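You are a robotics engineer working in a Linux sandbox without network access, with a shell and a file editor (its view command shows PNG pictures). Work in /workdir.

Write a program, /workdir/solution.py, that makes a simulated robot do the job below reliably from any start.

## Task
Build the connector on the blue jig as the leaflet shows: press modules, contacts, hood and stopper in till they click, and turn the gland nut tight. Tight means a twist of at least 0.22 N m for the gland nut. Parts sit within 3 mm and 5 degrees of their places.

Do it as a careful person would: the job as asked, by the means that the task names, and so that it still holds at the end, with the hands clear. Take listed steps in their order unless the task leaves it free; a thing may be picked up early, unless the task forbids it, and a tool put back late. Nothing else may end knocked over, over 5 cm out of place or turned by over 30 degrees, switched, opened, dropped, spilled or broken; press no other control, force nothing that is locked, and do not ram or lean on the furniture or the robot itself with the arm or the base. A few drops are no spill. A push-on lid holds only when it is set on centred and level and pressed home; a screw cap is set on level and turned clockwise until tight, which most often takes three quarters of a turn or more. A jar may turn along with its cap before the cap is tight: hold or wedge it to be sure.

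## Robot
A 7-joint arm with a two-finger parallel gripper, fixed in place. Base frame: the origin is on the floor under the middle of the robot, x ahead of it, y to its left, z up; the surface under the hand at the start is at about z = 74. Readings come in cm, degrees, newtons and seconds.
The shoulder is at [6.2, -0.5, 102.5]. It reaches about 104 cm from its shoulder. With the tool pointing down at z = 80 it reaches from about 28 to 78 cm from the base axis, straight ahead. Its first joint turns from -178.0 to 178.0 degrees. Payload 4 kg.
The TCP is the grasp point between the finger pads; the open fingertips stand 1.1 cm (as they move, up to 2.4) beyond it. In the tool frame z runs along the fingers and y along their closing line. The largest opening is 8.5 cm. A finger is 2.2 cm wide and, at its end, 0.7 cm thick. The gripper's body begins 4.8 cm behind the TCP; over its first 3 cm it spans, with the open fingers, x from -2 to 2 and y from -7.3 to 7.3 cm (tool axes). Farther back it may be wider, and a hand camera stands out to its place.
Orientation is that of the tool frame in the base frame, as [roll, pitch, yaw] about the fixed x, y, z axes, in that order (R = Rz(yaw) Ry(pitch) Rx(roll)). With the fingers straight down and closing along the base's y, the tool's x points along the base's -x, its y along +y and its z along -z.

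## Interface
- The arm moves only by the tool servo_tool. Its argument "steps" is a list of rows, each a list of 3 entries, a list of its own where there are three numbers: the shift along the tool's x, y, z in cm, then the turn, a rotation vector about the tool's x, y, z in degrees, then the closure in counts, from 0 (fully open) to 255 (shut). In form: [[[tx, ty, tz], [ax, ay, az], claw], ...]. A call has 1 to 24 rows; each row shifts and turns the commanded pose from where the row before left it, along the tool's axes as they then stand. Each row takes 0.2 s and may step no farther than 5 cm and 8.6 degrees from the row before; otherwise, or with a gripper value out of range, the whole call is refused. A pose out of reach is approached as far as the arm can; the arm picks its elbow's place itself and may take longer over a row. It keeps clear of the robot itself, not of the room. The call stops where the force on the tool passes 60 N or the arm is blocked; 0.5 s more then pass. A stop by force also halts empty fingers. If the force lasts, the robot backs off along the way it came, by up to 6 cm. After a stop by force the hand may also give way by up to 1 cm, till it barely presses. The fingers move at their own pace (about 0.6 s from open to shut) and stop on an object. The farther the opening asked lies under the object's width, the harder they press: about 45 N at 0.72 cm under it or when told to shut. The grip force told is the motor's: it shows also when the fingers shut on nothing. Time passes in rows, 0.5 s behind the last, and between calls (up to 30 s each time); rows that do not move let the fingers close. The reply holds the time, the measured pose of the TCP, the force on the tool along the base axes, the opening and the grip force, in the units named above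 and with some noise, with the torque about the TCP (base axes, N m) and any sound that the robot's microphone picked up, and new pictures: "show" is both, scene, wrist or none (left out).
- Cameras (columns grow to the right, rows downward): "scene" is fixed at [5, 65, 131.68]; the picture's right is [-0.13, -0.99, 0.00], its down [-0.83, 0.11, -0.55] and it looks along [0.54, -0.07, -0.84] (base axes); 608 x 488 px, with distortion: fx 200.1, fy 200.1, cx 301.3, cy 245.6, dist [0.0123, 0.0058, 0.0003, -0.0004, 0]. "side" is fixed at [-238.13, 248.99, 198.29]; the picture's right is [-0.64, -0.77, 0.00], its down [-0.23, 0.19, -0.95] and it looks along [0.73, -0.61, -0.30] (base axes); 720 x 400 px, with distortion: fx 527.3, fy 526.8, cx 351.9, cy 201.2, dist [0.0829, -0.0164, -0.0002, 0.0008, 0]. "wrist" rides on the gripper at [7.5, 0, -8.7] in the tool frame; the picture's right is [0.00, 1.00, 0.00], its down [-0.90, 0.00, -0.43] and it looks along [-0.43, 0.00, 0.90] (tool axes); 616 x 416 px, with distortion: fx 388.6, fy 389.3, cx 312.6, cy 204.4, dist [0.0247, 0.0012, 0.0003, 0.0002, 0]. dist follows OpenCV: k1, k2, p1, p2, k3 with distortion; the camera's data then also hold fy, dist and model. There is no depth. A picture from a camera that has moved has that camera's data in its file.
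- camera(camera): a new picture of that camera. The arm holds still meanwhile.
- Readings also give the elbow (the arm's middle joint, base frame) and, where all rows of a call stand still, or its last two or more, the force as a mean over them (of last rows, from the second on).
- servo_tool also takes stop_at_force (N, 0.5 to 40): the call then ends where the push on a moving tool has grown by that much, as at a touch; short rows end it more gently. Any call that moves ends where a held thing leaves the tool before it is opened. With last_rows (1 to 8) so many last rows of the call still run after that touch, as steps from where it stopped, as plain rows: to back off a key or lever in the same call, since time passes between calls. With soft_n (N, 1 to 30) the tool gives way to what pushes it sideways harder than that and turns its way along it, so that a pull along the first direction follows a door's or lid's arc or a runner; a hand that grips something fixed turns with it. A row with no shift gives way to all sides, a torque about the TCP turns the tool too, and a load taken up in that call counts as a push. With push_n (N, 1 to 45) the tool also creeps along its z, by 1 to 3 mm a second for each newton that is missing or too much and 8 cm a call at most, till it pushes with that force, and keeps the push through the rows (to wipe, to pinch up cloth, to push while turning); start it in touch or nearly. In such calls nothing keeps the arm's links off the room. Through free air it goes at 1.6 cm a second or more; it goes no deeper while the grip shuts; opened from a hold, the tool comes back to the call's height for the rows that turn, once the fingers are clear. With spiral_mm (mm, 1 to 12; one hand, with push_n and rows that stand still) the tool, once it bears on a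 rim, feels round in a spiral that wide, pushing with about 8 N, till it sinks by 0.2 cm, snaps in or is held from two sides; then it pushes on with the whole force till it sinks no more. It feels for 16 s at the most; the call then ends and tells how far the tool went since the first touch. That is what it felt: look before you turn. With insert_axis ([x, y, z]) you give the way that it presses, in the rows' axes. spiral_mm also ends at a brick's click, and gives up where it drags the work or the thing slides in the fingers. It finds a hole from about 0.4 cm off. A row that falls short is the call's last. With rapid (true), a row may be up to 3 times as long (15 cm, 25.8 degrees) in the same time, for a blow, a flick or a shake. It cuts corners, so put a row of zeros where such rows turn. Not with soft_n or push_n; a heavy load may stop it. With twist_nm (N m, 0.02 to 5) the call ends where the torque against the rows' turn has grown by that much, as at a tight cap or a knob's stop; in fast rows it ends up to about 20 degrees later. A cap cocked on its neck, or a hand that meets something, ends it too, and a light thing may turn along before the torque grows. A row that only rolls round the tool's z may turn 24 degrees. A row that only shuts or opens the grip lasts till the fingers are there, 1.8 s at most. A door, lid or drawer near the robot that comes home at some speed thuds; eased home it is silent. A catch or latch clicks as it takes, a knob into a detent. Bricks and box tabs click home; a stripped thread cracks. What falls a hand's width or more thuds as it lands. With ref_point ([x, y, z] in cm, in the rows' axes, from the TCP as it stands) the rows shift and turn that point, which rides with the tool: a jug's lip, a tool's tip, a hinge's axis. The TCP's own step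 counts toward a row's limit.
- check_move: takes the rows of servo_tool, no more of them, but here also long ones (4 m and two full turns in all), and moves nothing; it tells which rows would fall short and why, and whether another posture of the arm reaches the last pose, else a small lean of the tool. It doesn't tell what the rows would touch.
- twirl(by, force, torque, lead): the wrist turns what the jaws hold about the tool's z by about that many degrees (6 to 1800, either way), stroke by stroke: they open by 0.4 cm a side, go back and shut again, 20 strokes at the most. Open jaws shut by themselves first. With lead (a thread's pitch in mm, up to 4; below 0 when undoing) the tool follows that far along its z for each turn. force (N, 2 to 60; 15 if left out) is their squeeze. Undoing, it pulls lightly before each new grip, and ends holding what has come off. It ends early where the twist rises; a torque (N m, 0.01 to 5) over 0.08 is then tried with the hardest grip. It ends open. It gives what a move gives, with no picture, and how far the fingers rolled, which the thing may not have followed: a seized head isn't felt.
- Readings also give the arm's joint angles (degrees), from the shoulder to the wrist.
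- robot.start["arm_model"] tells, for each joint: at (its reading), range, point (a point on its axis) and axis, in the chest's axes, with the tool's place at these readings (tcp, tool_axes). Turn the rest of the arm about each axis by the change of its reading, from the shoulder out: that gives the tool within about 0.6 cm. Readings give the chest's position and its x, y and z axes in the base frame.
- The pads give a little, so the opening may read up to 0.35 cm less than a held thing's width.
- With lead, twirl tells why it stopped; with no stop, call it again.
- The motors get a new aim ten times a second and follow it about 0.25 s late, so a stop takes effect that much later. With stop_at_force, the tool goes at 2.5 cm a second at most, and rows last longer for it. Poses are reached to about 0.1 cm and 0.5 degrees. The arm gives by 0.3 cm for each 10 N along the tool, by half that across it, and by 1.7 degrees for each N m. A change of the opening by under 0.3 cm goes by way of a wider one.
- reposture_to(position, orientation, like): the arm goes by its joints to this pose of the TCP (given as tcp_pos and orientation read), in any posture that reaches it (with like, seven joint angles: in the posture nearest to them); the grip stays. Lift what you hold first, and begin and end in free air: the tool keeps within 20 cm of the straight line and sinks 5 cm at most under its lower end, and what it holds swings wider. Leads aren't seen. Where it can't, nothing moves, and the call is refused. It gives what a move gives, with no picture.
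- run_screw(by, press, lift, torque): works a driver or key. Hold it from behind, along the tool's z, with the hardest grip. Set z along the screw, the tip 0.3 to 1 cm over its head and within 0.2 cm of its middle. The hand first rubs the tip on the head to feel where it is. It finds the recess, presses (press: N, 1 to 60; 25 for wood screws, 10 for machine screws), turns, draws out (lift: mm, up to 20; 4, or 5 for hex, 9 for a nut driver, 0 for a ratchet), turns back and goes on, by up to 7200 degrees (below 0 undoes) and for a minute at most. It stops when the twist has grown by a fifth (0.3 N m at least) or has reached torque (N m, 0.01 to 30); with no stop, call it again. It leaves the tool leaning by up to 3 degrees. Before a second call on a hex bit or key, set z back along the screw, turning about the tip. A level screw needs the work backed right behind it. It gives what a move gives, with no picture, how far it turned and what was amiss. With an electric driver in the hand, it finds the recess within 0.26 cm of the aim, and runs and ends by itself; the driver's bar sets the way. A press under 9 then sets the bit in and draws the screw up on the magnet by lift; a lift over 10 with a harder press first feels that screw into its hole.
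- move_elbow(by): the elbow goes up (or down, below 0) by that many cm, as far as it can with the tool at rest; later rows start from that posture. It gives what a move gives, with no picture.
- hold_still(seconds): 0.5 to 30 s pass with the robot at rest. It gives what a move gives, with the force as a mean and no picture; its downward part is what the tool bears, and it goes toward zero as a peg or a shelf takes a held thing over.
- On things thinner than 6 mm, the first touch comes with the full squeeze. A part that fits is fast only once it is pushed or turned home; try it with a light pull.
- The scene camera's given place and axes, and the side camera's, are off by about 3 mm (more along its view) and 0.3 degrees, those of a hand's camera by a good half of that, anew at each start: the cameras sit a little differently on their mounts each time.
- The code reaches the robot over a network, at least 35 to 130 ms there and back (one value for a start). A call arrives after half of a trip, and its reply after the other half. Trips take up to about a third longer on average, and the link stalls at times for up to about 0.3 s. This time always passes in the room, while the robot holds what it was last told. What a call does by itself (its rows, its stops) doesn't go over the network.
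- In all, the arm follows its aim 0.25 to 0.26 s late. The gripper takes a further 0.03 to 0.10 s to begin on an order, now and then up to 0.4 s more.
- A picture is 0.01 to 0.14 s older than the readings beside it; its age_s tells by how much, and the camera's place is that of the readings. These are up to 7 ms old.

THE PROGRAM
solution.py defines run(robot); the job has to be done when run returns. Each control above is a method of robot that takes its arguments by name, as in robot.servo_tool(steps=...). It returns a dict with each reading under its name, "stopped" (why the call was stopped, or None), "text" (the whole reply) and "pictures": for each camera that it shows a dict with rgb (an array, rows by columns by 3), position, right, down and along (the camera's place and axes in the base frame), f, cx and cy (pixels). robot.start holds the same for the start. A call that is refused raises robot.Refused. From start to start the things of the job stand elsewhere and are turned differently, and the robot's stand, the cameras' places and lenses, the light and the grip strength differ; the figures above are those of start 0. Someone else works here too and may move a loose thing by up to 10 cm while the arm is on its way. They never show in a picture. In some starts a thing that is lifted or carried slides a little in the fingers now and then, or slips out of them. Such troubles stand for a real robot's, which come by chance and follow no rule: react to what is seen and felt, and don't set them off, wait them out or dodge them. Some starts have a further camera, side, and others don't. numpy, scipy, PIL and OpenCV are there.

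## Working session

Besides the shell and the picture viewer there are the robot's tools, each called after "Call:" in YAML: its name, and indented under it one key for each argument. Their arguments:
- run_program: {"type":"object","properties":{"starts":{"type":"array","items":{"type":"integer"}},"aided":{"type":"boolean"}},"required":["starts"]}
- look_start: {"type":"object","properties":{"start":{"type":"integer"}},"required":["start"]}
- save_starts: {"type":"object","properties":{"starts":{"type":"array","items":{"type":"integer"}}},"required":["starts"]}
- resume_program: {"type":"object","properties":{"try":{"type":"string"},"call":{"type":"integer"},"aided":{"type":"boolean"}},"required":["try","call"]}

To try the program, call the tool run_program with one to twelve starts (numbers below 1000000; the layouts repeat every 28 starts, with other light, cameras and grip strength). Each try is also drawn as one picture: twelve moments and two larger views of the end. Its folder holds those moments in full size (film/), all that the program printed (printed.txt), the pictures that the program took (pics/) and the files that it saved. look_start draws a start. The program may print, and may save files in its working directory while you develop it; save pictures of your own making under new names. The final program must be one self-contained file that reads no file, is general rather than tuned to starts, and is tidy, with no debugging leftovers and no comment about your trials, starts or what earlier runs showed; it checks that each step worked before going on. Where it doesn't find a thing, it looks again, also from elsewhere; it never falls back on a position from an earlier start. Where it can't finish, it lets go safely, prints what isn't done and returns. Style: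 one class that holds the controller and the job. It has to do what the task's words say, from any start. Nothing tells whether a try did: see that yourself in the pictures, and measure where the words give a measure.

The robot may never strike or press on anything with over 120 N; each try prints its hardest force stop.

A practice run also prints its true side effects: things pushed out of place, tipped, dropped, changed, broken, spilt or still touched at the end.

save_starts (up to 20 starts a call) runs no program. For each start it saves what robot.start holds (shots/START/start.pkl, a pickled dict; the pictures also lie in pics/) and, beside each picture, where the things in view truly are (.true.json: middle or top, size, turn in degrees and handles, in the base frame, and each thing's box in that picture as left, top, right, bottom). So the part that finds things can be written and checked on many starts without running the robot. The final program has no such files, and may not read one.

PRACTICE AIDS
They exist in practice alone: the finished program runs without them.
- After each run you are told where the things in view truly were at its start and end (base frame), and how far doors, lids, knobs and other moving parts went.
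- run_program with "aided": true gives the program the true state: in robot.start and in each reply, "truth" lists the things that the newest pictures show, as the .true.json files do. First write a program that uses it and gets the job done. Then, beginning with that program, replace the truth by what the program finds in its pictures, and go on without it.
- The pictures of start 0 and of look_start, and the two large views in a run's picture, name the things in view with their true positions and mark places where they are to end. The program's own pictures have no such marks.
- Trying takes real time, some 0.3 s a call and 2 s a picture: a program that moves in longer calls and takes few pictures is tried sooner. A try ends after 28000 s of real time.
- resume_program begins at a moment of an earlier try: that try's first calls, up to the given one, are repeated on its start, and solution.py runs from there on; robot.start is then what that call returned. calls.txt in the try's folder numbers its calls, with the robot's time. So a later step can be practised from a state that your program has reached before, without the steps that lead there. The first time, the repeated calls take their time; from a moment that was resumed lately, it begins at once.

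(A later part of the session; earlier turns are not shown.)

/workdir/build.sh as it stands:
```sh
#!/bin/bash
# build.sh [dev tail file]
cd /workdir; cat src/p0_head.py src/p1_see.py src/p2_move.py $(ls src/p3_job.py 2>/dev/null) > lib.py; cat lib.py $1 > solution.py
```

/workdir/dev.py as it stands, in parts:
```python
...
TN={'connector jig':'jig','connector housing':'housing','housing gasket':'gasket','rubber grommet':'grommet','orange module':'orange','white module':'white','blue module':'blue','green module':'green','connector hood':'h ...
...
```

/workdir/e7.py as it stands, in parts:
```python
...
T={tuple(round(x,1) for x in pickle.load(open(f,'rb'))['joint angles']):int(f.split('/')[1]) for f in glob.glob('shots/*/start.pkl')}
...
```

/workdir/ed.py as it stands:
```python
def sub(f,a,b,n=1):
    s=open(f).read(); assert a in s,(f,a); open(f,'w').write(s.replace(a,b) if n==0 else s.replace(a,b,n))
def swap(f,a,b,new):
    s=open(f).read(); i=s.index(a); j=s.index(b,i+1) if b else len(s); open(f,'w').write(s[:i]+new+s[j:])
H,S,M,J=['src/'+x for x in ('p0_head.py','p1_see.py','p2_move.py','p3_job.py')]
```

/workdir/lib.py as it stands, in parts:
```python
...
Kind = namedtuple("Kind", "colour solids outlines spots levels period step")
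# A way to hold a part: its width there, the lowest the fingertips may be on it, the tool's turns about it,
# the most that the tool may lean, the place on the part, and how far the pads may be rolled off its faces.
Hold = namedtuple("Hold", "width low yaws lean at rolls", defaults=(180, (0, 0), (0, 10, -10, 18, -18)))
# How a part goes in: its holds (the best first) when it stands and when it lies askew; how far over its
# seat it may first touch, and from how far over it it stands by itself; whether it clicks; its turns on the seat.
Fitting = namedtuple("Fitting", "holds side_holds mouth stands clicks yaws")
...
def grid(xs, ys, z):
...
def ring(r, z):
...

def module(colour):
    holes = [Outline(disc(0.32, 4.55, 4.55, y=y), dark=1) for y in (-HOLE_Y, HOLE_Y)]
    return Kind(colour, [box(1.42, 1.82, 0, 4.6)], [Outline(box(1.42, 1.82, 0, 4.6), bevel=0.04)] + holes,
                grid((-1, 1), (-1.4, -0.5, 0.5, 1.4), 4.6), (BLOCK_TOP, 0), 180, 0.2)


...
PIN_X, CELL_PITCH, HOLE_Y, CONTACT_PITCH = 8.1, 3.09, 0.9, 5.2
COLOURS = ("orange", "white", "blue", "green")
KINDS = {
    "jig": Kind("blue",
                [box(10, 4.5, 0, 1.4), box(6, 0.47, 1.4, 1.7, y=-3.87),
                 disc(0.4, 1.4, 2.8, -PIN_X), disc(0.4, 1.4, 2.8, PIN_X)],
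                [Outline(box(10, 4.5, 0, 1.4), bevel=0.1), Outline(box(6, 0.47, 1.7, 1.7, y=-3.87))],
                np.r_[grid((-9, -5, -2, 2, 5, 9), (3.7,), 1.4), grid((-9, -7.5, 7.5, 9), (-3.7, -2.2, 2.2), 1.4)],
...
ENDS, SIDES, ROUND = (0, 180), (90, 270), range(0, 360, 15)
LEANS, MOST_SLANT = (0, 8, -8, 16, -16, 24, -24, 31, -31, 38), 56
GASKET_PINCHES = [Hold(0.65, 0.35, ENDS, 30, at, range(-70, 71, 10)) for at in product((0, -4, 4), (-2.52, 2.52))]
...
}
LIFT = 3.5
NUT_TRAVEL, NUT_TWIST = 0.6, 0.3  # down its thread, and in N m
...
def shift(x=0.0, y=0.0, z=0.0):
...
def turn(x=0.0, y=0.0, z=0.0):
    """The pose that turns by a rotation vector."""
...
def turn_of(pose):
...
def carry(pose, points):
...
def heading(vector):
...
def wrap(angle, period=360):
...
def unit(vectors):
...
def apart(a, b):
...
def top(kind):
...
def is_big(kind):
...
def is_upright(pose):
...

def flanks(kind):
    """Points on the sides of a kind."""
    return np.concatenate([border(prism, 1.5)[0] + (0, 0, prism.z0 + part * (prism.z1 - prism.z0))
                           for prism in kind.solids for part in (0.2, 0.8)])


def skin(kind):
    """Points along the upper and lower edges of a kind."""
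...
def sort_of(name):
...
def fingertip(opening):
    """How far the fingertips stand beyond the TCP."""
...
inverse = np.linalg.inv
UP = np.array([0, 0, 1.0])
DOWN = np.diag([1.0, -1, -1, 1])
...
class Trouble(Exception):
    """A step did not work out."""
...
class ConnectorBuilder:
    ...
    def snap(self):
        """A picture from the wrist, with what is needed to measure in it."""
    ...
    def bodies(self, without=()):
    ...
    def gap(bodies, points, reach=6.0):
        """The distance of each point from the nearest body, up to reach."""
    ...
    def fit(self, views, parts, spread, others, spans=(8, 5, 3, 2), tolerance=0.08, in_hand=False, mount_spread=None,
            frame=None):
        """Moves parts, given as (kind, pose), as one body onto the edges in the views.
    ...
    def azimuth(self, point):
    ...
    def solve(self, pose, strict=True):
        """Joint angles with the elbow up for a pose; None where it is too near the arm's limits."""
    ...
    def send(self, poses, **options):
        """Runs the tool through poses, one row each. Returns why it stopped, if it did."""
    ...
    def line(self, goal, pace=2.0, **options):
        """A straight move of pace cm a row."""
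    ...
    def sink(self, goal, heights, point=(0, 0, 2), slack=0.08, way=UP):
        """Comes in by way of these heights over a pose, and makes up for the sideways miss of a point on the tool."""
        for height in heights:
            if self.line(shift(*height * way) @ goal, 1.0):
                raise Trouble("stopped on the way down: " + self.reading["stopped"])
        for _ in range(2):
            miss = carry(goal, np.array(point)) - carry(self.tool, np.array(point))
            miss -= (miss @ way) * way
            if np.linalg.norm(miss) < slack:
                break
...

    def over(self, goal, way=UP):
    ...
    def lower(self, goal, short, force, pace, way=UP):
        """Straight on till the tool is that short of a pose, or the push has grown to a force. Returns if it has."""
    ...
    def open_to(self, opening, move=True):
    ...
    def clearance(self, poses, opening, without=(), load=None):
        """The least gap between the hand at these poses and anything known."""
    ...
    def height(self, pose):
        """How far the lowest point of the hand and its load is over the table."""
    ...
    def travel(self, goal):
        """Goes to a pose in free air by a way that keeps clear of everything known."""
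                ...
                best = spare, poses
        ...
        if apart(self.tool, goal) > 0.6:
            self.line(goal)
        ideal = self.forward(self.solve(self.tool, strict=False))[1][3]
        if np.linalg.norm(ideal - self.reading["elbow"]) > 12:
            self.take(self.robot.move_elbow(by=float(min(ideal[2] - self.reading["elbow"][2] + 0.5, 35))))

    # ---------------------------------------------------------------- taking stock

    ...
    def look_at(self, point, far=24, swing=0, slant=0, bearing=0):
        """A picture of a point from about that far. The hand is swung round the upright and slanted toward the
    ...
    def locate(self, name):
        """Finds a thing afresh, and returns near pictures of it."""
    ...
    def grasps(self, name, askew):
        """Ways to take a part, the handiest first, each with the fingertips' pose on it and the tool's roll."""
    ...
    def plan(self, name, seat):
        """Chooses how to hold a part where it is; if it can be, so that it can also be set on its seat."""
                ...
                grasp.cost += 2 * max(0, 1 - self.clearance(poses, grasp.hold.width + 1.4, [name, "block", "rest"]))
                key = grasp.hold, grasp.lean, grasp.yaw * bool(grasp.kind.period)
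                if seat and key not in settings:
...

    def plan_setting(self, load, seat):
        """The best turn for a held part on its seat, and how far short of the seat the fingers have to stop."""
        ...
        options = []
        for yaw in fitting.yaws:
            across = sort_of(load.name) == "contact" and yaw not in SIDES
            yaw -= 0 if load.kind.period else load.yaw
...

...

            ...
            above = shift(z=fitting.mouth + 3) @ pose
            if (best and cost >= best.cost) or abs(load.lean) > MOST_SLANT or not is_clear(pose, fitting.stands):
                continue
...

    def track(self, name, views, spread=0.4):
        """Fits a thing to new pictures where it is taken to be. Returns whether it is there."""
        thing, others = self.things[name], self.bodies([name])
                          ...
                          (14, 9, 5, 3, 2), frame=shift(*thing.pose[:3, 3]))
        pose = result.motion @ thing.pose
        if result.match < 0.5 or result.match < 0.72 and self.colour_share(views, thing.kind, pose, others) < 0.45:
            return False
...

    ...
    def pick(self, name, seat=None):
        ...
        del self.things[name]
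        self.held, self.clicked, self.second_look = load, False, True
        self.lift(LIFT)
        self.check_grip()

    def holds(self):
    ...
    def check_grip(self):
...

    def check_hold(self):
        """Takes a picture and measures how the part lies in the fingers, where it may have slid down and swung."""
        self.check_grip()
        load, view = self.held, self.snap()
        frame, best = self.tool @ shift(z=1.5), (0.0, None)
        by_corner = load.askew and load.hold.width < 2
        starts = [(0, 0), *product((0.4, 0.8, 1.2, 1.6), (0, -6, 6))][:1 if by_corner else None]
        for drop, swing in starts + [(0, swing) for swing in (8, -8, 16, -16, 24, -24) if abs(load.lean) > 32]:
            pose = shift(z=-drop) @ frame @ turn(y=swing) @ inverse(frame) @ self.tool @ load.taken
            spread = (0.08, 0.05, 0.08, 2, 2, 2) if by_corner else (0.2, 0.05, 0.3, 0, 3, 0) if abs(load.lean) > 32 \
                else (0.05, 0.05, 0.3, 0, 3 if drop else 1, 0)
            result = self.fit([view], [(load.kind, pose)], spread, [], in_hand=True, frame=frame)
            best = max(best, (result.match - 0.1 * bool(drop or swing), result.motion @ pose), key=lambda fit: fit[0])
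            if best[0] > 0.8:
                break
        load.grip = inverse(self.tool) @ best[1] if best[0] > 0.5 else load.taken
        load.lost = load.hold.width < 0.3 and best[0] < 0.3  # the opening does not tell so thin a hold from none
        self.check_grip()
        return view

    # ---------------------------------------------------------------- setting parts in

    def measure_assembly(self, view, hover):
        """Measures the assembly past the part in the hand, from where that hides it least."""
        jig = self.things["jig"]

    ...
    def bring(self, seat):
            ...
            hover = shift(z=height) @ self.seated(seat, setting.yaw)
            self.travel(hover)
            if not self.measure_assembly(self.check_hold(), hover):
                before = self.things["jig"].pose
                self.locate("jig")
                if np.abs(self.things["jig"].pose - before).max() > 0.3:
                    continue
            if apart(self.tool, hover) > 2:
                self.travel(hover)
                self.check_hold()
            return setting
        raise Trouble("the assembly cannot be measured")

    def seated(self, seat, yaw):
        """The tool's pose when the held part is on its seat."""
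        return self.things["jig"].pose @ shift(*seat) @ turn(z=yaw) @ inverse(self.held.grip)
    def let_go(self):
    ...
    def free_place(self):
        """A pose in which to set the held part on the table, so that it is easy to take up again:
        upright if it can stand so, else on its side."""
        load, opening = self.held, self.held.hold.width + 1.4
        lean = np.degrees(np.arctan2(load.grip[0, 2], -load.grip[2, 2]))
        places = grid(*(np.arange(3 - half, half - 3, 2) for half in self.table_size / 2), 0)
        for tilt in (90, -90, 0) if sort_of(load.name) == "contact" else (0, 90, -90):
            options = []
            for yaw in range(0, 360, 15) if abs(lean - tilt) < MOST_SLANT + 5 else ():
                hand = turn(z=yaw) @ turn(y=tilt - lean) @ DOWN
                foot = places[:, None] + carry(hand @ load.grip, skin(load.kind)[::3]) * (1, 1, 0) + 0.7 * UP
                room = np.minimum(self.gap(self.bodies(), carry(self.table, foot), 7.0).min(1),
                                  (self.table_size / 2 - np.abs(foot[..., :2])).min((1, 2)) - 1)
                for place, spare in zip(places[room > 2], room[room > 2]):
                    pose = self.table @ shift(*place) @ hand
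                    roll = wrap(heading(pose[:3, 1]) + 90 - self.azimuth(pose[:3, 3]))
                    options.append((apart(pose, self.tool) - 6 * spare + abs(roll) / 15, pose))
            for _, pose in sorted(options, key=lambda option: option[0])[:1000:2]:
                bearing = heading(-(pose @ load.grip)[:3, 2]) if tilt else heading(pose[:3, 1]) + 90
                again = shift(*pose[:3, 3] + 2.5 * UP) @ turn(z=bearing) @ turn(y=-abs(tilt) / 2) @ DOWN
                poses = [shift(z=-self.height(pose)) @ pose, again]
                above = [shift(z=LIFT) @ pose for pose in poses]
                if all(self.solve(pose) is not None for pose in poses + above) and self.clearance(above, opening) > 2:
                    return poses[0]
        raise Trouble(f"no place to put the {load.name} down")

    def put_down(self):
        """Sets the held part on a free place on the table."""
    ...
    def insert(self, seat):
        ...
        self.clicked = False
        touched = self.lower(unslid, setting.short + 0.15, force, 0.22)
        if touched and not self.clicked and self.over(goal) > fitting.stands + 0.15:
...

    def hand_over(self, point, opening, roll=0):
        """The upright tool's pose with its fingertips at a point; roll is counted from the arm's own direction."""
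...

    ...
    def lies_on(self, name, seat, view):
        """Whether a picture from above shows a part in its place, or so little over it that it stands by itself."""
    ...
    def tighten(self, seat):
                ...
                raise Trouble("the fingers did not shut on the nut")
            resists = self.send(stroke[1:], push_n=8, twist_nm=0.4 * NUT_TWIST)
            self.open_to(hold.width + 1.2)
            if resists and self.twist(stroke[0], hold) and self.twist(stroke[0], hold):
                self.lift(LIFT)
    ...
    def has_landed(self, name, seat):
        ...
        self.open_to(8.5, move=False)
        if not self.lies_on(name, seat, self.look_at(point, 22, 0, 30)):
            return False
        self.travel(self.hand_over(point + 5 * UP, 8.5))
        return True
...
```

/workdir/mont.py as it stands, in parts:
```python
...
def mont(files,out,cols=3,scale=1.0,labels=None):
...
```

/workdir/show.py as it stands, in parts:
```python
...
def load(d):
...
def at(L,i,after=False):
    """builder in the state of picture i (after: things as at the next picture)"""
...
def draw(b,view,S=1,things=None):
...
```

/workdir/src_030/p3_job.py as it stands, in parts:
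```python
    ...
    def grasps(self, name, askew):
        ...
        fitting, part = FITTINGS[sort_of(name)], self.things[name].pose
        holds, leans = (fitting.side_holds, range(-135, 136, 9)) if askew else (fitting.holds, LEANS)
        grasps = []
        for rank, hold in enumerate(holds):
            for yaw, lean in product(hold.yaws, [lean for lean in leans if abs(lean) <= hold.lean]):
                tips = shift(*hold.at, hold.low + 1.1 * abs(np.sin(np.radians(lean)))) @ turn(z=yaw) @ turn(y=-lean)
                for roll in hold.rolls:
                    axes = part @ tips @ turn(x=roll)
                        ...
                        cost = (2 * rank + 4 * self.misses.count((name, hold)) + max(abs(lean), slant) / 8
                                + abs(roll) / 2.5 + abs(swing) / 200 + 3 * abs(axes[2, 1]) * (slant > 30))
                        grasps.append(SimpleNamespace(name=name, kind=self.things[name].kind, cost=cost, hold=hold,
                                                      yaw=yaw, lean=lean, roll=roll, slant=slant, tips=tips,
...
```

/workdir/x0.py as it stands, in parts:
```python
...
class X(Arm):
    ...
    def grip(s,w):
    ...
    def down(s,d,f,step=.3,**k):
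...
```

```bash
cd /workdir && export OMP_NUM_THREADS=1 OPENBLAS_NUM_THREADS=1; python - <<'E'
exec(open('ed.py').read())
# holds
sub(H,'''# A way to hold a part: its width there, the lowest the fingertips may be on it, the tool's turns about it,
# the most that the tool may lean, the place on the part, and how far the pads may be rolled off its faces.
Hold = namedtuple("Hold", "width low yaws lean at rolls", defaults=(180, (0, 0), (0, 10, -10, 18, -18)))''',
'''# A way to hold a part: its width there, the lowest the fingertips may be on it, the tool's turns about it,
# the most that the tool may lean, the place on the part, how far the pads may be rolled off its faces,
# and whether the pads are on the two ends of a part that lies on its side.
Hold = namedtuple("Hold", "width low yaws lean at rolls by_ends",
                  defaults=(180, (0, 0), (0, 10, -10, 18, -18), False))''')
sub(H,'''def module(colour):''','''def end_holds(length, low, yaws, lean=0):
    return [Hold(length, low, yaws, lean, (aside, 0), (0,), True) for aside in (0, 0.8, -0.8)]


def module(colour):''')
swap(H,'LEANS, MOST_SLANT','LIFT = 3.5','''LEANS, MOST_SLANT = (0, 8, -8, 16, -16, 24, -24, 31, -31, 38, -38, 45, -45), 56
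GASKET_PINCHES = [Hold(0.65, 0.35, ENDS, 30, at, range(-70, 71, 10)) for at in product((0, -4, 4), (-2.52, 2.52))]
HOOD_NECK = Hold(2.5, 6.5, ROUND, rolls=(0,))
FITTINGS = {
    "housing": Fitting([Hold(5.4, 0.6, ENDS), Hold(0.15, 1.1, SIDES, 8), Hold(4.36, 2.55, ENDS)],
                       [Hold(0.15, 2.45, SIDES, 50)], 1.4, 0.3, False, (0,)),
    "gasket": Fitting([Hold(5.62, -0.7, ENDS), Hold(5.62, 0.2, ENDS)], [Hold(5.62, 0.0, ENDS), *GASKET_PINCHES],
                      1.4, 0.8, False, ENDS),
    "contact": Fitting([Hold(1.0, 2.45, ROUND), Hold(1.0, 3.2, ROUND)],
                       [Hold(1.0, 1.85, ROUND), *end_holds(4.4, 0.1, ROUND)], 2.2, 1.0, True, ROUND),
    "hood": Fitting([Hold(5.3, 3.0, ENDS), Hold(5.3, 4.2, ENDS), HOOD_NECK], [HOOD_NECK, Hold(5.3, 3.0, ENDS, 54)],
                    2.1, 0.3, True, ENDS),
    "grommet": Fitting([Hold(1.7, 0.9, ROUND), Hold(1.7, 1.8, ROUND)],
                       [Hold(1.7, 0.8, ROUND), *end_holds(2.7, 0, ROUND)], 1.6, 0.95, False, ROUND),
    "nut": Fitting([Hold(3.45, 0.4, ROUND)], [Hold(3.45, 0.3, ROUND), *end_holds(2.6, -0.5, ROUND)],
                   1.6, 0.25, False, ROUND),
    "stopper": Fitting([Hold(1.8, 1.1, ROUND), Hold(1.8, 1.7, ROUND)],
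                       [Hold(1.8, 0.85, ROUND), *end_holds(2.6, 0, ROUND)], 1.55, 0.8, True, ROUND),
    **{colour: Fitting([Hold(3.64, 2.2, ENDS), Hold(2.84, 2.8, SIDES), Hold(3.64, 3.4, ENDS)],
                       [Hold(3.64, 2.4, ENDS), Hold(2.84, 2.6, SIDES), *end_holds(4.6, -0.5, ENDS + SIDES, 27)],
                       3.2, 2.1, True, ENDS) for colour in COLOURS},
}
''')
sub(J,'''        holds, leans = (fitting.side_holds, range(-135, 136, 9)) if askew else (fitting.holds, LEANS)
''','''        holds, leans = (fitting.side_holds, range(-171, 181, 9)) if askew else (fitting.holds, LEANS)
''')
sub(J,'''                tips = shift(*hold.at, hold.low + 1.1 * abs(np.sin(np.radians(lean)))) @ turn(z=yaw) @ turn(y=-lean)
''','''                place = shift(*hold.at, hold.low + 1.1 * abs(np.sin(np.radians(lean))))
                if hold.by_ends:
                    tips = shift(z=hold.width / 2) @ turn(z=yaw) @ turn(x=90) @ place @ turn(y=-lean)
                else:
                    tips = place @ turn(z=yaw) @ turn(y=-lean)
''')
sub(J,'''                                + abs(roll) / 2.5 + abs(swing) / 200 + 3 * abs(axes[2, 1]) * (slant > 30))''',
'''                                + abs(roll) / 2.5 + abs(swing) / 200 + 3 * abs(axes[2, 1]) * (slant > 30)
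                                + 15 * hold.by_ends)''')
E
sed -n '/def grasps/,/def reach_for/p' src/p3_job.py; cat t34.py | head -40
```

```text
    def grasps(self, name, askew):
        """Ways to take a part, the handiest first, each with the fingertips' pose on it and the tool's roll."""
        fitting, part = FITTINGS[sort_of(name)], self.things[name].pose
        holds, leans = (fitting.side_holds, range(-171, 181, 9)) if askew else (fitting.holds, LEANS)
        grasps = []
        for rank, hold in enumerate(holds):
            for yaw, lean in product(hold.yaws, [lean for lean in leans if abs(lean) <= hold.lean]):
                place = shift(*hold.at, hold.low + 1.1 * abs(np.sin(np.radians(lean))))
                if hold.by_ends:
                    tips = shift(z=hold.width / 2) @ turn(z=yaw) @ turn(x=90) @ place @ turn(y=-lean)
                else:
                    tips = place @ turn(z=yaw) @ turn(y=-lean)
                for roll in hold.rolls:
                    axes = part @ tips @ turn(x=roll)
                    slant = np.degrees(np.arccos(np.clip(axes[2, 2], -1, 1)))
                    if slant < MOST_SLANT and abs(axes[2, 1]) < 0.5:
                        swing = wrap(heading(axes[:3, 1]) - 90 - self.azimuth(part[:3, 3]))
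                        cost = (2 * rank + 4 * self.misses.count((name, hold)) + max(abs(lean), slant) / 8
                                + abs(roll) / 2.5 + abs(swing) / 200 + 3 * abs(axes[2, 1]) * (slant > 30)
                                + 15 * hold.by_ends)
                        grasps.append(SimpleNamespace(name=name, kind=self.things[name].kind, cost=cost, hold=hold,
                                                      yaw=yaw, lean=lean, roll=roll, slant=slant, tips=tips,
                                                      askew=askew, lost=False))
        return sorted(grasps, key=lambda grasp: grasp.cost)

    def reach_for(self, grasp):
from show import *
import time
for d,tag,name,seat in (('runs/030_start16',34,'contact 5',(-1.5*CELL_PITCH,-HOLE_Y,4.4)),('runs/030_start19',-1,'contact 6',(-1.5*CELL_PITCH,-HOLE_Y,4.4)),('runs/030_start19',28,'contact 6',(-1.5*CELL_PITCH,-HOLE_Y,4.4)),('runs/030_start14',23,'gasket',(0,0,3.8))):
    L=load(d); i=tag if tag>0 else [k for k,l in enumerate(L) if 'hover<pick' in l['tag']][-1]
    b,v=at(L,i); t=time.time()
    try:
        g=b.plan(name,seat); st=b.plan_setting(g,seat); print(d,g.hold[:2],g.hold.at,g.yaw,g.lean,g.roll,round(g.slant),round(g.cost,1),st,f'{time.time()-t:.0f}s')
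        if not st:
            g.taken=g.grip; b.tool=b.things[name].pose@g.hand; del b.things[name]; b.held=g; b.reading['grip_width']=g.hold.width
            p=b.free_place(); b.held=None; b.things[name]=SimpleNamespace(kind=g.kind,pose=p@g.grip); print('  put',b.things[name].pose[:3,2:].T.round(2).tolist())
            g=b.plan(name,seat); st=b.plan_setting(g,seat); print('  then',g.hold[:2],g.yaw,g.lean,g.roll,round(g.cost,1),st)
    except Trouble as e: print(d,e)
L=load('runs/030_start19'); b,v=at(L,29); b.snap=lambda:v; f=b.fit; b.fit=lambda *a,**k:(lambda r:(print('  ',round(r.match,2),r.change.round(2)),r)[1])(f(*a,**k)); b.check_hold()
print(carry(b.tool@b.held.grip,UP*2.2).round(2),[t['centre'] for t in L[29]['truth'] if t['name']=='power contact'])
```

```bash
cd /workdir && export OMP_NUM_THREADS=1 OPENBLAS_NUM_THREADS=1; cat > t38.py <<'E'
from show import *
import time
# holds whose plain fit is poor or whose truth differs from the grip as taken
out=[]
for d in sorted(glob.glob('runs/032_*')+glob.glob('runs/031_*')+glob.glob('runs/028_*')+glob.glob('runs/027_*')+glob.glob('runs/026_*')):
    try: L=load(d)
    except Exception as e: continue
    for i,l in enumerate(L):
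        if 'check_hold' not in l['tag']: continue
        try: b,v=at(L,i); h=b.held; P=b.tool@h.taken
        except Exception as e: continue
        c=carry(P,UP*top(h.kind)/2); T=[t for t in l['truth'] if TN.get(t['name'])==sort_of(h.name)]
        t=min(T,key=lambda t:np.linalg.norm(c-t['centre'])) if T else None
        if t and np.linalg.norm(c-t['centre'])>4: t=None
        r=b.fit([v],[(h.kind,P)],(0.05,0.05,0.3,0,1,0),[],in_hand=True,frame=b.tool@shift(z=1.5))
        tilt=np.degrees(np.arccos(min(1,P[2,2])))
        e=(b.tool[:3,:3].T@(t['centre']-c)).round(2) if t else None
        if r.match<0.7 or t and (np.linalg.norm(e)>0.45 or abs(wrap(t['tilt']-tilt,180))>4):
            print(d[5:],i,h.name,h.lean,'m%.2f n%d'%(r.match,r.count),e,t and t['tilt'],'%.0f'%tilt); out.append((d,i))
pickle.dump(out,open('tmp/holds.pkl','wb'))
E
python t38.py
```

```text
026_start1 29 housing 0 m0.71 n85 [ 0.04 -0.11  0.12] 6 0
026_start1 31 housing 0 m0.70 n86 [-0.04 -0.18  0.05] 7 0
028_start16 14 housing 0 m0.74 n74 [ 0.02 -0.02  0.78] 0 0
028_start16 28 green 0 m0.56 n57 [0.01 0.05 0.5 ] 1 0
028_start19 56 nut 0 m0.68 n32 None None 0
028_start20 51 hood 0 m0.60 n78 None None 0
028_start20 53 hood 0 m0.63 n80 None None 0
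028_start21 94 hood 0 m0.68 n90 [-0.07 -0.04  0.45] 0 0
028_start21 96 hood 0 m0.67 n90 [0.02 0.01 0.44] 0 0
028_start23 29 white 0 m0.82 n58 [-0.14  0.02  0.89] 1 0
028_start24 60 nut 0 m0.66 n32 None None 0
028_start27 55 nut 0 m0.69 n33 [ 0.04 -0.02  0.01] 1 0
028_start3 27 white 0 m0.98 n58 [ 0.06 -0.02  0.61] 0 0
028_start8 17 housing 0 m0.92 n78 [-0.11 -0.08  0.54] 0 0
028_start8 20 housing 0 m0.84 n78 [-0.05  0.01  0.52] 0 0
031_start0 11 housing 0 m0.15 n81 None None 0
031_start14 33 gasket -9 m0.63 n57 [-0.05  0.16 -0.48] 11 0
031_start16 17 orange 0 m0.38 n48 [-0.06 -0.03  0.94] 1 0
031_start20 12 housing 0 m0.91 n80 [-0.   -0.    0.62] 0 0
031_start20 14 housing 0 m0.92 n81 [-0.09  0.    0.56] 0 0
031_start20 35 contact 4 -45 m0.67 n21 [0.06 0.01 0.04] 1 0
032_start33 50 contact 3 0 m0.67 n18 [0.05 0.   0.  ] 0 0
032_start34 80 hood 38 m0.45 n67 [ 0.06 -0.48  0.19] 8 0
032_start34 82 hood 38 m0.45 n67 [ 0.   -0.48  0.2 ] 8 1
032_start34 83 hood 38 m0.46 n65 [ 0.21  0.05 -0.25] 0 0
032_start34 88 hood 38 m0.48 n65 [ 0.27  0.01 -0.29] 1 0
032_start34 89 hood 38 m0.44 n65 [ 0.4   0.06 -0.19] 4 2
032_start37 50 hood 0 m0.74 n97 [-0.07 -0.03  0.53] 0 0
032_start37 52 hood 0 m0.74 n97 [-0.04 -0.01  0.58] 1 0
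032_start38 44 contact 2 -45 m0.67 n22 [-0.06 -0.03 -0.01] 1 0
032_start41 53 white 8 m0.57 n49 [-0.09 -0.01  2.42] 22 0
032_start53 57 grommet 8 m0.66 n7 [-0.04 -0.01 -0.02] 0 0
032_start54 27 green 0 m0.17 n48 [-0.19  0.01  1.51] 32 0
032_start54 28 green 0 m0.21 n48 [-0.14  0.03  1.54] 32 0
032_start54 29 green 0 m0.43 n48 [-0.12 -0.03  1.53] 32 0
```

```bash
cd /workdir && export OMP_NUM_THREADS=1 OPENBLAS_NUM_THREADS=1; python - <<'E'
exec(open('ed.py').read())
sub(H,'''def flanks(kind):''','''def lean_of(pose):
    """How far a tool leans from pointing straight down."""
    return np.degrees(np.arccos(np.clip(-pose[2, 2], -1, 1)))


def flanks(kind):''')
sub(H,'''LIFT = 3.5
''','''LIFT = 3.5
# How a part may have slid down between the pads and swung, the least first.
SLIDES = sorted(product(np.arange(0, 2.5, 0.4), range(-42, 43, 7)), key=lambda slide: slide[0] + abs(slide[1]) / 12)
''')
swap(J,'''    def check_hold(self):''','''    # ---------------------------------------------------------------- setting''','''    def check_hold(self):
        """Takes a picture and measures how the part lies in the fingers, where it may have slid down and swung."""
        self.check_grip()
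        load, view = self.held, self.snap()
        frame, best = self.tool @ shift(z=1.5), (0.0, None)
        for drop, swing in SLIDES:
            if load.askew and load.hold.width < 2 or load.hold is HOOD_NECK:
                spread = 0.08, 0.05, 0.15, 2, 2, 2
            else:
                spread = (0.2, 0.05, 0.3, 0, 3, 0) if swing or lean_of(load.hand) > 32 else (0.05, 0.05, 0.3, 0, 1, 0)
            pose = shift(z=-drop) @ frame @ turn(y=swing) @ inverse(frame) @ self.tool @ load.taken
            result = self.fit([view], [(load.kind, pose)], spread, [], in_hand=True, frame=frame)
            doubt = bool(drop or swing) * (0.08 + 0.03 * drop + abs(swing) / 400 + 1.5 / max(result.count, 1))
            best = max(best, (result.match - doubt, result.motion @ pose), key=lambda fit: fit[0])
            if best[0] > 0.78:
                break
        load.grip = inverse(self.tool) @ best[1] if best[0] > 0.5 else load.taken
        if np.linalg.norm(turn_of(load.grip @ inverse(load.taken))) > 9:
            load.taken, load.hand, load.askew = load.grip, inverse(load.grip), True
        load.lost = load.hold.width < 0.3 and best[0] < 0.3  # the opening does not tell so thin a hold from none
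        self.check_grip()
        return view

''')
E
./build.sh; cat > t39.py <<'E'
from show import *
import time
for d,i in pickle.load(open('tmp/holds.pkl','rb')):
    L=load(d); l=L[i]; b,v=at(L,i); h=b.held; b.snap=lambda:v; T0=h.taken; t0=time.time()
    if h.hold[:2]==(2.5,6.5): h.hold=HOOD_NECK
    ms=[]; f=b.fit; b.fit=lambda *a,**k:(lambda r:(ms.append(r.match),r)[1])(f(*a,**k))
    try: b.check_hold()
    except Trouble as e: print(d,i,e); continue
    P=b.tool@h.grip; c=carry(P,UP*top(h.kind)/2); T=[t for t in l['truth'] if TN.get(t['name'])==sort_of(h.name)]
    t=min(T,key=lambda t:np.linalg.norm(c-t['centre'])) if T else None
    print(d[5:],i,h.name,len(ms),'m%.2f'%max(ms),'moved',(c-carry(b.tool@T0,UP*top(h.kind)/2)).round(1),'err',t and (c-t['centre']).round(2),t and t['tilt'],'%.0f'%np.degrees(np.arccos(min(1,P[2,2]))),'yaw',t and round(wrap(heading(P[:3,0])-t['yaw'],h.kind.period or 1e-9)),'%.0fs'%(time.time()-t0))
E
python t39.py
```

```text
026_start1 29 housing 91 m0.71 moved [ 0.  -0.  -0.2] err [-0.07 -0.12 -0.09] 6 0 yaw 0 6s
026_start1 31 housing 91 m0.73 moved [ 0.  -0.  -0.2] err [-0.02 -0.21 -0.16] 7 0 yaw 0 5s
028_start16 14 housing 91 m0.89 moved [-0.1 -0.  -0.5] err [-0.1   0.01  0.26] 0 0 yaw 0 7s
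028_start16 28 green 2 m0.98 moved [ 0.  -0.  -0.5] err [-0.02 -0.06 -0.03] 1 2 yaw 0 0s
028_start19 56 nut 3 m0.95 moved [0.2 0.  0.2] err None None 1 yaw None 0s
028_start20 51 hood 91 m0.87 moved [-0.   0.  -0.7] err None None 1 yaw None 5s
028_start20 53 hood 91 m0.88 moved [-0.   0.  -0.7] err None None 0 yaw None 5s
028_start21 94 hood 91 m0.82 moved [-0.   0.  -0.4] err [ 0.04 -0.05  0.01] 0 0 yaw 0 5s
028_start21 96 hood 91 m0.81 moved [-0.  -0.  -0.4] err [-0.05  0.01  0.01] 0 0 yaw 0 4s
028_start23 29 white 1 m0.82 moved [ 0.1 -0.1 -0.5] err [0.01 0.04 0.36] 1 1 yaw 0 0s
028_start24 60 nut 3 m0.94 moved [ 0.3 -0.1  0.2] err None None 1 yaw None 0s
028_start27 55 nut 3 m0.99 moved [0.1 0.2 0.2] err [0.12 0.14 0.24] 1 1 yaw 0 0s
028_start3 27 white 1 m0.98 moved [ 0.   0.  -0.5] err [-0.12  0.01  0.05] 0 0 yaw 0 0s
028_start8 17 housing 1 m0.92 moved [-0.   0.  -0.2] err [ 0.09 -0.    0.31] 0 0 yaw 0 0s
028_start8 20 housing 1 m0.84 moved [-0.   0.  -0.2] err [-0.01  0.05  0.28] 0 0 yaw -1 0s
runs/031_start0 11 the housing has left the fingers
031_start14 33 gasket 91 m0.67 moved [-0.1 -0.1  0. ] err [-0.15  0.11 -0.44] 11 0 yaw 1 7s
031_start16 17 orange 5 m1.00 moved [-0.  -0.  -0.9] err [-0.04  0.05  0.03] 1 0 yaw 0 0s
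031_start20 12 housing 1 m0.91 moved [-0.  -0.  -0.3] err [-0.05 -0.01  0.27] 0 0 yaw 1 0s
031_start20 14 housing 1 m0.92 moved [-0.  -0.  -0.3] err [-0.11  0.03  0.24] 0 0 yaw 1 0s
031_start20 35 contact 4 91 m0.88 moved [-0.1 -0.1 -0.1] err [-0.09 -0.07  0.01] 1 1 yaw 0 5s
032_start33 50 contact 3 91 m0.85 moved [-0. -0.  0.] err [-0.06 -0.05  0.02] 0 1 yaw 0 4s
032_start34 80 hood 91 m0.57 moved [0. 0. 0.] err [-0.32 -0.4   0.11] 8 0 yaw -12 5s
032_start34 82 hood 91 m0.57 moved [0. 0. 0.] err [-0.27 -0.41  0.16] 8 1 yaw -12 5s
032_start34 83 hood 91 m0.66 moved [ 0.   0.1 -1.6] err [ 0.02  0.18 -1.92] 0 1 yaw -15 7s
032_start34 88 hood 91 m0.61 moved [0. 0. 0.] err [-0.02  0.02 -0.4 ] 1 0 yaw -15 6s
032_start34 89 hood 91 m0.57 moved [0. 0. 0.] err [-0.17 -0.09 -0.4 ] 4 2 yaw -13 5s
032_start37 50 hood 2 m0.89 moved [ 0.1  0.  -0.5] err [ 0.08 -0.06  0.01] 0 0 yaw 0 0s
032_start37 52 hood 91 m0.86 moved [ 0.1  0.  -0.5] err [ 0.07 -0.02  0.07] 1 0 yaw 0 5s
032_start38 44 contact 2 91 m0.86 moved [-0.1 -0.  -0.2] err [-0.01 -0.03 -0.2 ] 1 1 yaw 0 8s
032_start41 53 white 91 m0.98 moved [ 0.2 -0.1 -2.3] err [-0.09  0.02  0.1 ] 22 19 yaw -1 4s
032_start53 57 grommet 91 m1.00 moved [-0.   0.4  0.3] err [-0.    0.4   0.24] 0 35 yaw 0 3s
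032_start54 27 green 91 m0.97 moved [ 0.   0.  -1.8] err [ 0.21  0.09 -0.26] 32 24 yaw 1 4s
032_start54 28 green 91 m0.98 moved [ 0.1  0.  -1.7] err [ 0.18  0.1  -0.2 ] 32 24 yaw 0 4s
032_start54 29 green 91 m0.98 moved [ 0.   0.1 -1.8] err [ 0.1   0.14 -0.23] 32 24 yaw 1 4s
```

```bash
cd /workdir && export OMP_NUM_THREADS=1 OPENBLAS_NUM_THREADS=1; python - <<'E'
exec(open('ed.py').read())
sub(H,'''def lean_of(pose):
    """How far a tool leans from pointing straight down."""
    return np.degrees(np.arccos(np.clip(-pose[2, 2], -1, 1)))


''','')
swap(J,'''        for drop, swing in SLIDES:''','''        load.lost =''','''        loose = load.askew and load.hold.width < 2 or load.hold is HOOD_NECK
        for drop, swing in SLIDES:
            if abs(swing) > 20 * drop + 24 * (abs(load.lean) > 32):
                continue
            spread = ((0.08, 0.05, 0.15, 2, 2, 2) if loose else (0.2, 0.05, 0.3, 0, 4, 0) if swing or abs(load.lean) > 32
                      else (0.05, 0.05, 0.3, 0, 1, 0))
            pose = shift(z=-drop) @ frame @ turn(y=swing) @ inverse(frame) @ self.tool @ load.taken
            result = self.fit([view], [(load.kind, pose)], spread, [], in_hand=True, frame=frame)
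            doubt = bool(drop or swing) * (0.06 + 0.02 * drop + abs(swing) / 500 + 2 / max(result.count, 1))
            best = max(best, (result.match - doubt, result.motion @ pose), key=lambda fit: fit[0])
            if best[0] > 0.82:
                break
        load.grip = inverse(self.tool) @ best[1] if best[0] > 0.5 else load.taken
        if np.linalg.norm(turn_of(load.grip @ inverse(load.taken))) > 14:
            load.taken, load.awkward = load.grip, True
''')
sub(J,'''                        grasps.append(SimpleNamespace(name=name, kind=self.things[name].kind, cost=cost, hold=hold,
                                                      yaw=yaw, lean=lean, roll=roll, slant=slant, tips=tips,
                                                      askew=askew, lost=False))''',
'''                        grasps.append(SimpleNamespace(
                            name=name, kind=self.things[name].kind, cost=cost, hold=hold, yaw=yaw, lean=lean, roll=roll,
                            slant=slant, tips=tips, askew=askew, awkward=hold.by_ends or abs(lean) > MOST_SLANT,
                            lost=False))''')
sub(J,"key = grasp.hold, grasp.lean, grasp.yaw * bool(grasp.kind.period)","key = grasp.hold, grasp.lean, grasp.yaw * bool(grasp.kind.period)")
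sub(J,'''        for yaw in fitting.yaws:
            across''','''        for yaw in () if load.awkward else fitting.yaws:
            across''')
sub(J,"(best and cost >= best.cost) or abs(load.lean) > MOST_SLANT or not is_clear","(best and cost >= best.cost) or not is_clear")
sub(J,'''        self.held, self.clicked, self.second_look = load, False, True
''','''        load.attitude = shift(*-self.tool[:3, 3]) @ self.tool
        self.held, self.clicked, self.second_look = load, False, True
''')
# bring
swap(J,'''            self.travel(hover)
            if not self.measure_assembly(self.check_hold(), hover):''','''        raise Trouble("the assembly cannot''','''            self.travel(hover)
            view = self.check_hold()
            if not load.awkward and not self.measure_assembly(view, hover):
                before = self.things["jig"].pose
                self.locate("jig")
                if np.abs(self.things["jig"].pose - before).max() > 0.3:
                    continue
            if apart(self.tool, hover) > 2:
                self.travel(hover)
                self.check_hold()
            if load.awkward:
                raise Trouble(f"the {load.name} has swung in the fingers")
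            return setting
''')
# free place
swap(J,'''        """A pose in which to set the held part on the table''','''        raise Trouble(f"no place to put''','''        """A pose in which to set the held part on the table, so that it is easy to take up again:
        upright if it can stand so, else on its side, else as it lay."""
        load, opening = self.held, self.held.hold.width + 1.4
        lean = np.degrees(np.arctan2(load.grip[0, 2], -load.grip[2, 2]))
        tilts = () if load.hold.by_ends else (90, -90, 0) if sort_of(load.name) == "contact" else (0, 90, -90)
        hands = [turn(y=tilt - lean) @ DOWN for tilt in tilts if abs(lean - tilt) < MOST_SLANT + 5]
        places = grid(*(np.arange(3 - half, half - 3, 2) for half in self.table_size / 2), 0)
        for attitude in hands + [load.attitude]:
            options = []
            for hand in (turn(z=yaw) @ attitude for yaw in range(0, 360, 15)):
                foot = places[:, None] + carry(hand @ load.grip, skin(load.kind)[::3]) * (1, 1, 0) + 0.7 * UP
                room = np.minimum(self.gap(self.bodies(), carry(self.table, foot), 7.0).min(1),
                                  (self.table_size / 2 - np.abs(foot[..., :2])).min((1, 2)) - 1)
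                for place, spare in zip(places[room > 2], room[room > 2]):
                    pose = self.table @ shift(*place) @ hand
                    roll = wrap(heading(pose[:3, 1]) + 90 - self.azimuth(pose[:3, 3]))
                    options.append((apart(pose, self.tool) - 6 * spare + abs(roll) / 15, pose))
            for _, pose in sorted(options, key=lambda option: option[0])[:1000:2]:
                axis = (pose @ load.grip)[:3, 2]
                bearing = heading(-axis) if abs(axis[2]) < 0.7 else heading(pose[:3, 1]) + 90
                again = shift(*pose[:3, 3] + 2.5 * UP) @ turn(z=bearing) @ turn(y=-45 * (axis[2] < 0.7)) @ DOWN
                poses = [shift(z=-self.height(pose)) @ pose, again]
                above = [shift(z=LIFT) @ pose for pose in poses]
                if all(self.solve(pose) is not None for pose in poses + above) and self.clearance(above, opening) > 2:
                    return poses[0]
''')
# insert
swap(J,'''        touched = self.lower(unslid''','''    def hand_over''','''        for feel_round in (False, False, True, False):
            if self.clicked or self.over(goal) < fitting.stands + 0.2:
                break
            if feel_round:
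                self.send([self.tool] * 8, push_n=force, insert_axis=(-self.tool[2, :3]).tolist(), spiral_mm=4)
            else:
                self.lower(unslid, setting.short + 0.15, force, 0.22)
        dragged = (self.tool - goal)[:2, 3]
        if not self.clicked and self.over(goal) > fitting.stands + 0.3:
            raise Trouble(f"the {load.name} does not go in")
        if np.linalg.norm(dragged) > 0.45:
            self.things["jig"].pose = shift(*dragged) @ self.things["jig"].pose
        self.let_go()
        self.astray.add(load.name)

''')
sub(M,'''            if self.line(shift(*height * way) @ goal, 1.0):''','''            if self.line(shift(*height * way) @ goal, 0.5, stop_at_force=8):''')
# track
swap(J,'''        """Fits a thing to new pictures where it is taken''','''        pose = result.motion @ thing.pose''','''        """Fits a thing to new pictures where it is taken to be, or close by. Returns whether it is there."""
        thing, others = self.things[name], self.bodies([name])
        leans = 1.5 if 0.87 < thing.pose[2, 2] < 0.9995 else 0
        spin = 3 if thing.kind.period or not is_upright(thing.pose) else 0

        def fitted(start):
            result = self.fit(views, [(thing.kind, start)], (spread, spread, 0.1 * leans, leans, leans, spin), others,
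                              (14, 9, 5, 3, 2), frame=shift(*start[:3, 3]))
            return result.match, result.motion @ start

        match, pose = fitted(thing.pose)
        if match < 0.62:
            offsets = np.r_[ring(0.8, 0), ring(1.6, 0)[:8 * is_big(thing.kind)]]
            beside = max((fitted(shift(*offset) @ thing.pose) for offset in offsets), key=lambda fit: fit[0])
            match, pose = beside if beside[0] > match + 0.08 else (match, pose)
''')
sub(J,'''        pose = result.motion @ thing.pose
        if result.match < 0.5 or result.match < 0.72 and''','''        if match < 0.5 or match < 0.72 and''')
# nut strokes
sub(J,'''            resists = self.send(stroke[1:], push_n=8, twist_nm=0.4 * NUT_TWIST)
            self.open_to(hold.width + 1.2)
''','''            resists = self.send([self.tool @ turn(z=8 * k) for k in range(1, count + 1)], push_n=8,
                                twist_nm=0.4 * NUT_TWIST)
            self.open_to(hold.width + 1.2)
            self.mind_elbow()
''')
sub(M,'''            self.line(goal)
        ideal =''','''            self.line(goal)
        self.mind_elbow()

    def mind_elbow(self):
        """Raises the elbow where it has strayed to the side."""
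        ideal =''')
sub(J,'''        if not self.lies_on(name, seat, self.look_at(point, 22, 0, 30)):
            return False
''','''        view = self.look_at(point, 22, 0, 30)
        if not self.track("jig", [view], 0.3):
            self.locate("jig")
        if not self.lies_on(name, seat, view):
            return False
        point = carry(self.things["jig"].pose, np.add(seat, (0, 0, top(KINDS[sort_of(name)]))))
''')
E
./build.sh; sed -i 's/b.held.lean=getattr(b.held,.lean.,0)/&\n    if b.held and not hasattr(b.held,"awkward"): b.held.awkward=False/' show.py; python t39.py | awk '{print}' | grep -v 'housing\|hood'
cat > t40.py <<'E'
from show import *
import time
for d,name,seat in (('runs/031_start19','contact 6',(-1.5*CELL_PITCH,-HOLE_Y,4.4)),('runs/031_start14','blue',(1.5,0,2)),('runs/032_start38','grommet',(0,0,10.95)),('runs/032_start33','hood',(0,0,4.5)),('runs/032_start34','hood',(0,0,4.5))):
    L=load(d); i=len(L)-1 if name!='hood' else [k for k,l in enumerate(L) if 'hood hover' in l['tag']][0]
    b,v=at(L,i); print(d); b.astray=set()
    for k in range(3):
      t=time.time()
      try:
        g=b.plan(name,seat); st=b.plan_setting(g,seat); print('  ',g.hold[:2],g.hold.at,g.hold.by_ends,g.yaw,g.lean,g.roll,round(g.slant),round(g.cost,1),st,f'{time.time()-t:.0f}s')
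        if st: break
        g.taken=g.grip; b.tool=b.things[name].pose@g.hand; del b.things[name]; b.held=g; b.reading['grip_width']=g.hold.width; g.attitude=shift(*-b.tool[:3,3])@b.tool
        p=b.free_place(); b.held=None; b.things[name]=SimpleNamespace(kind=g.kind,pose=p@g.grip); print('     put',b.things[name].pose[:3,2:].T.round(2).tolist())
      except Trouble as e: print(d,e); break
L=load('runs/032_start43')
for i in (14,15,24,25):
    b,v=at(L,i); t=time.time(); print(b.track('jig',[v],0.3),b.things['jig'].pose[:2,3].round(2),'%.0fs'%(time.time()-t))
E
python t40.py
```

```text
028_start16 28 green 2 m0.98 moved [ 0.  -0.  -0.5] err [-0.02 -0.06 -0.03] 1 2 yaw 0 0s
028_start19 56 nut 49 m0.75 moved [ 0. -0.  0.] err None None 0 yaw None 2s
028_start23 29 white 1 m0.82 moved [ 0.1 -0.1 -0.5] err [0.01 0.04 0.36] 1 1 yaw 0 0s
028_start24 60 nut 5 m0.97 moved [ 0.2 -0.1  0.2] err None None 2 yaw None 0s
028_start27 55 nut 49 m0.84 moved [-0.1 -0.2 -0.6] err [-0.15 -0.2  -0.62] 1 8 yaw 0 2s
028_start3 27 white 1 m0.98 moved [ 0.   0.  -0.5] err [-0.12  0.01  0.05] 0 0 yaw 0 0s
031_start14 33 gasket 49 m0.63 moved [-0.1 -0.1  0. ] err [-0.15  0.11 -0.44] 11 0 yaw 1 3s
031_start16 17 orange 3 m1.00 moved [-0.  -0.  -0.9] err [-0.04  0.05  0.03] 1 0 yaw 0 0s
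031_start20 35 contact 4 79 m0.88 moved [-0.1 -0.1 -0.1] err [-0.09 -0.07  0.01] 1 1 yaw 0 4s
032_start33 50 contact 3 49 m0.77 moved [-0. -0.  0.] err [-0.06 -0.05  0.02] 0 1 yaw 0 2s
032_start38 44 contact 2 79 m0.86 moved [-0.1 -0.  -0.2] err [-0.01 -0.03 -0.2 ] 1 1 yaw 0 5s
032_start41 53 white 49 m0.98 moved [ 0.2 -0.1 -2.3] err [-0.09  0.02  0.11] 22 19 yaw -1 2s
032_start53 57 grommet 49 m0.75 moved [0. 0. 0.] err [ 0.02  0.04 -0.  ] 0 0 yaw 0 2s
032_start54 27 green 49 m0.97 moved [ 0.   0.  -1.8] err [ 0.22  0.1  -0.25] 32 24 yaw 1 2s
032_start54 28 green 49 m0.98 moved [ 0.1  0.  -1.7] err [ 0.18  0.1  -0.2 ] 32 24 yaw 0 2s
032_start54 29 green 49 m0.98 moved [ 0.   0.1 -1.8] err [ 0.1   0.14 -0.22] 32 24 yaw 1 4s
runs/031_start19
runs/031_start19 no way to hold the contact 6
runs/031_start14
   (2.84, 2.6) (0, 0) False 90 -171 0 9 35.4 None 2s
     put [[-0.0, -0.0, -1.0], [42.45, -9.35, 78.59]]
   (2.84, 2.6) (0, 0) False 270 -126 0 54 31.9 None 3s
     put [[-0.26, -0.97, 0.0], [43.11, -10.7, 75.81]]
   (2.84, 2.6) (0, 0) False 270 -45 0 45 10.8 namespace(cost=2.0298647250775095, yaw=180, short=1.8999999999999997) 0s
runs/032_start38
runs/032_start38 no way to hold the grommet
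runs/032_start33
   (2.5, 6.5) (0, 0) False 270 -38 0 25 23.1 None 2s
     put [[0.0, 0.0, 1.0], [46.89, 23.54, 73.99]]
   (5.3, 3.0) (0, 0) False 0 0 0 0 0.7 namespace(cost=0.3975727342988944, yaw=180, short=-0.7) 0s
runs/032_start34
   (2.5, 6.5) (0, 0) False 90 45 0 31 10.1 namespace(cost=0.43196498267380745, yaw=180, short=-0.7) 1s
True [27.9  33.91] 2s
True [27.89 33.89] 2s
True [27.85 33.96] 2s
True [27.9  33.91] 2s
```

```bash
cd /workdir && export OMP_NUM_THREADS=1 OPENBLAS_NUM_THREADS=1; python - <<'E'
exec(open('ed.py').read())
sub(J,"(0.06 + 0.02 * drop","(0.11 + 0.02 * drop")
sub(J,"if best[0] > 0.82:","if best[0] > 0.8:")
sub(M,'''                raise Trouble("stopped on the way down: " + self.reading["stopped"])
''','''                return
''')
sub(J,'''        for feel_round in (False, False, True, False):
''','''        for feel_round in (False, False, True, False):
            self.check_grip()
''')
E
./build.sh; cat > t41.py <<'E'
from show import *
ims=[]
for d,name in (('runs/031_start19','contact 6'),('runs/032_start38','grommet')):
    L=load(d); b,v=at(L,len(L)-1); P=b.things[name].pose; Lf=b.things['leaflet'].pose
    ims.append(draw(*at(L,len(L)-3),1.3))
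    foot=Lf[:3,3]; n=unit(np.cross(Lf[:3,0],UP)); print(d,'foot z',foot[2]-b.table_z,'ends from foot',((carry(P,np.array([[0,0,0],[0,0,top(KINDS[sort_of(name)])]]))-foot)@n).round(2))
    R=[]
    for g in b.grasps(name,True):
        if not g.hold.by_ends: continue
        goal=P@g.tips@DOWN@shift(z=-fingertip(g.hold.width))
        w=g.hold.width
        T=dict(b.things); c=[b.clearance([goal],w+1.4,[name]),b.clearance([goal],w+1.4,[name,'leaflet'])]; lf=b.things.pop('leaflet'); c.append(b.clearance([goal],w+1.4,[name])); c.append(b.clearance([shift(z=.5)@goal],w,[name])); b.things['leaflet']=lf;  c.append(b.clearance([shift(z=.5)@goal],w,[name]))
        R.append((c[0],g.hold.at,g.yaw,round(g.slant),np.round(c,2),b.solve(goal) is not None))
    for r in sorted(R,key=lambda r:-r[0])[:7]: print(r[1:])
mont(ims,'tmp/a.png',2,1,['']*2)
E
python t41.py
```

```text
runs/031_start19 foot z 1.0313302924264747 ends from foot [1.5  1.12]
((-0.8, 0), 255, 15, array([0.15, 0.15, 0.15, 0.43, 0.32]), False)
((0, 0), 240, 30, array([-0.13, -0.13,  0.37,  0.65, -0.04]), False)
((-0.8, 0), 240, 30, array([-0.3 , -0.3 , -0.3 ,  0.09,  0.09]), False)
((0, 0), 255, 15, array([-0.4 , -0.4 ,  0.63,  0.89, -0.27]), False)
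((0.8, 0), 240, 30, array([-0.52, -0.52,  0.77,  1.05, -0.43]), False)
((0.8, 0), 225, 45, array([-0.75, -0.75, -0.75, -0.57, -0.57]), False)
((0.8, 0), 255, 15, array([-0.96, -0.96,  0.84,  1.1 , -0.83]), False)
runs/032_start38 foot z 1.0326092147329575 ends from foot [0.71 2.98]
((0.8, 0), 315, 45, array([-0.92, -0.92, -0.26,  0.14, -0.25]), True)
((0, 0), 315, 45, array([-0.92, -0.92,  0.3 ,  0.71, -0.25]), True)
((-0.8, 0), 315, 45, array([-0.92, -0.92,  0.87,  1.27, -0.25]), True)
((0.8, 0), 300, 30, array([-0.93, -0.93,  0.14,  0.52, -0.26]), True)
((0.8, 0), 285, 15, array([-0.97, -0.97,  0.58,  0.94, -0.29]), True)
((0.8, 0), 270, 0, array([-1.01, -1.01,  1.02,  1.38, -0.32]), True)
((0, 0), 300, 30, array([-1.05, -1.05,  0.54,  0.92, -0.38]), True)
```

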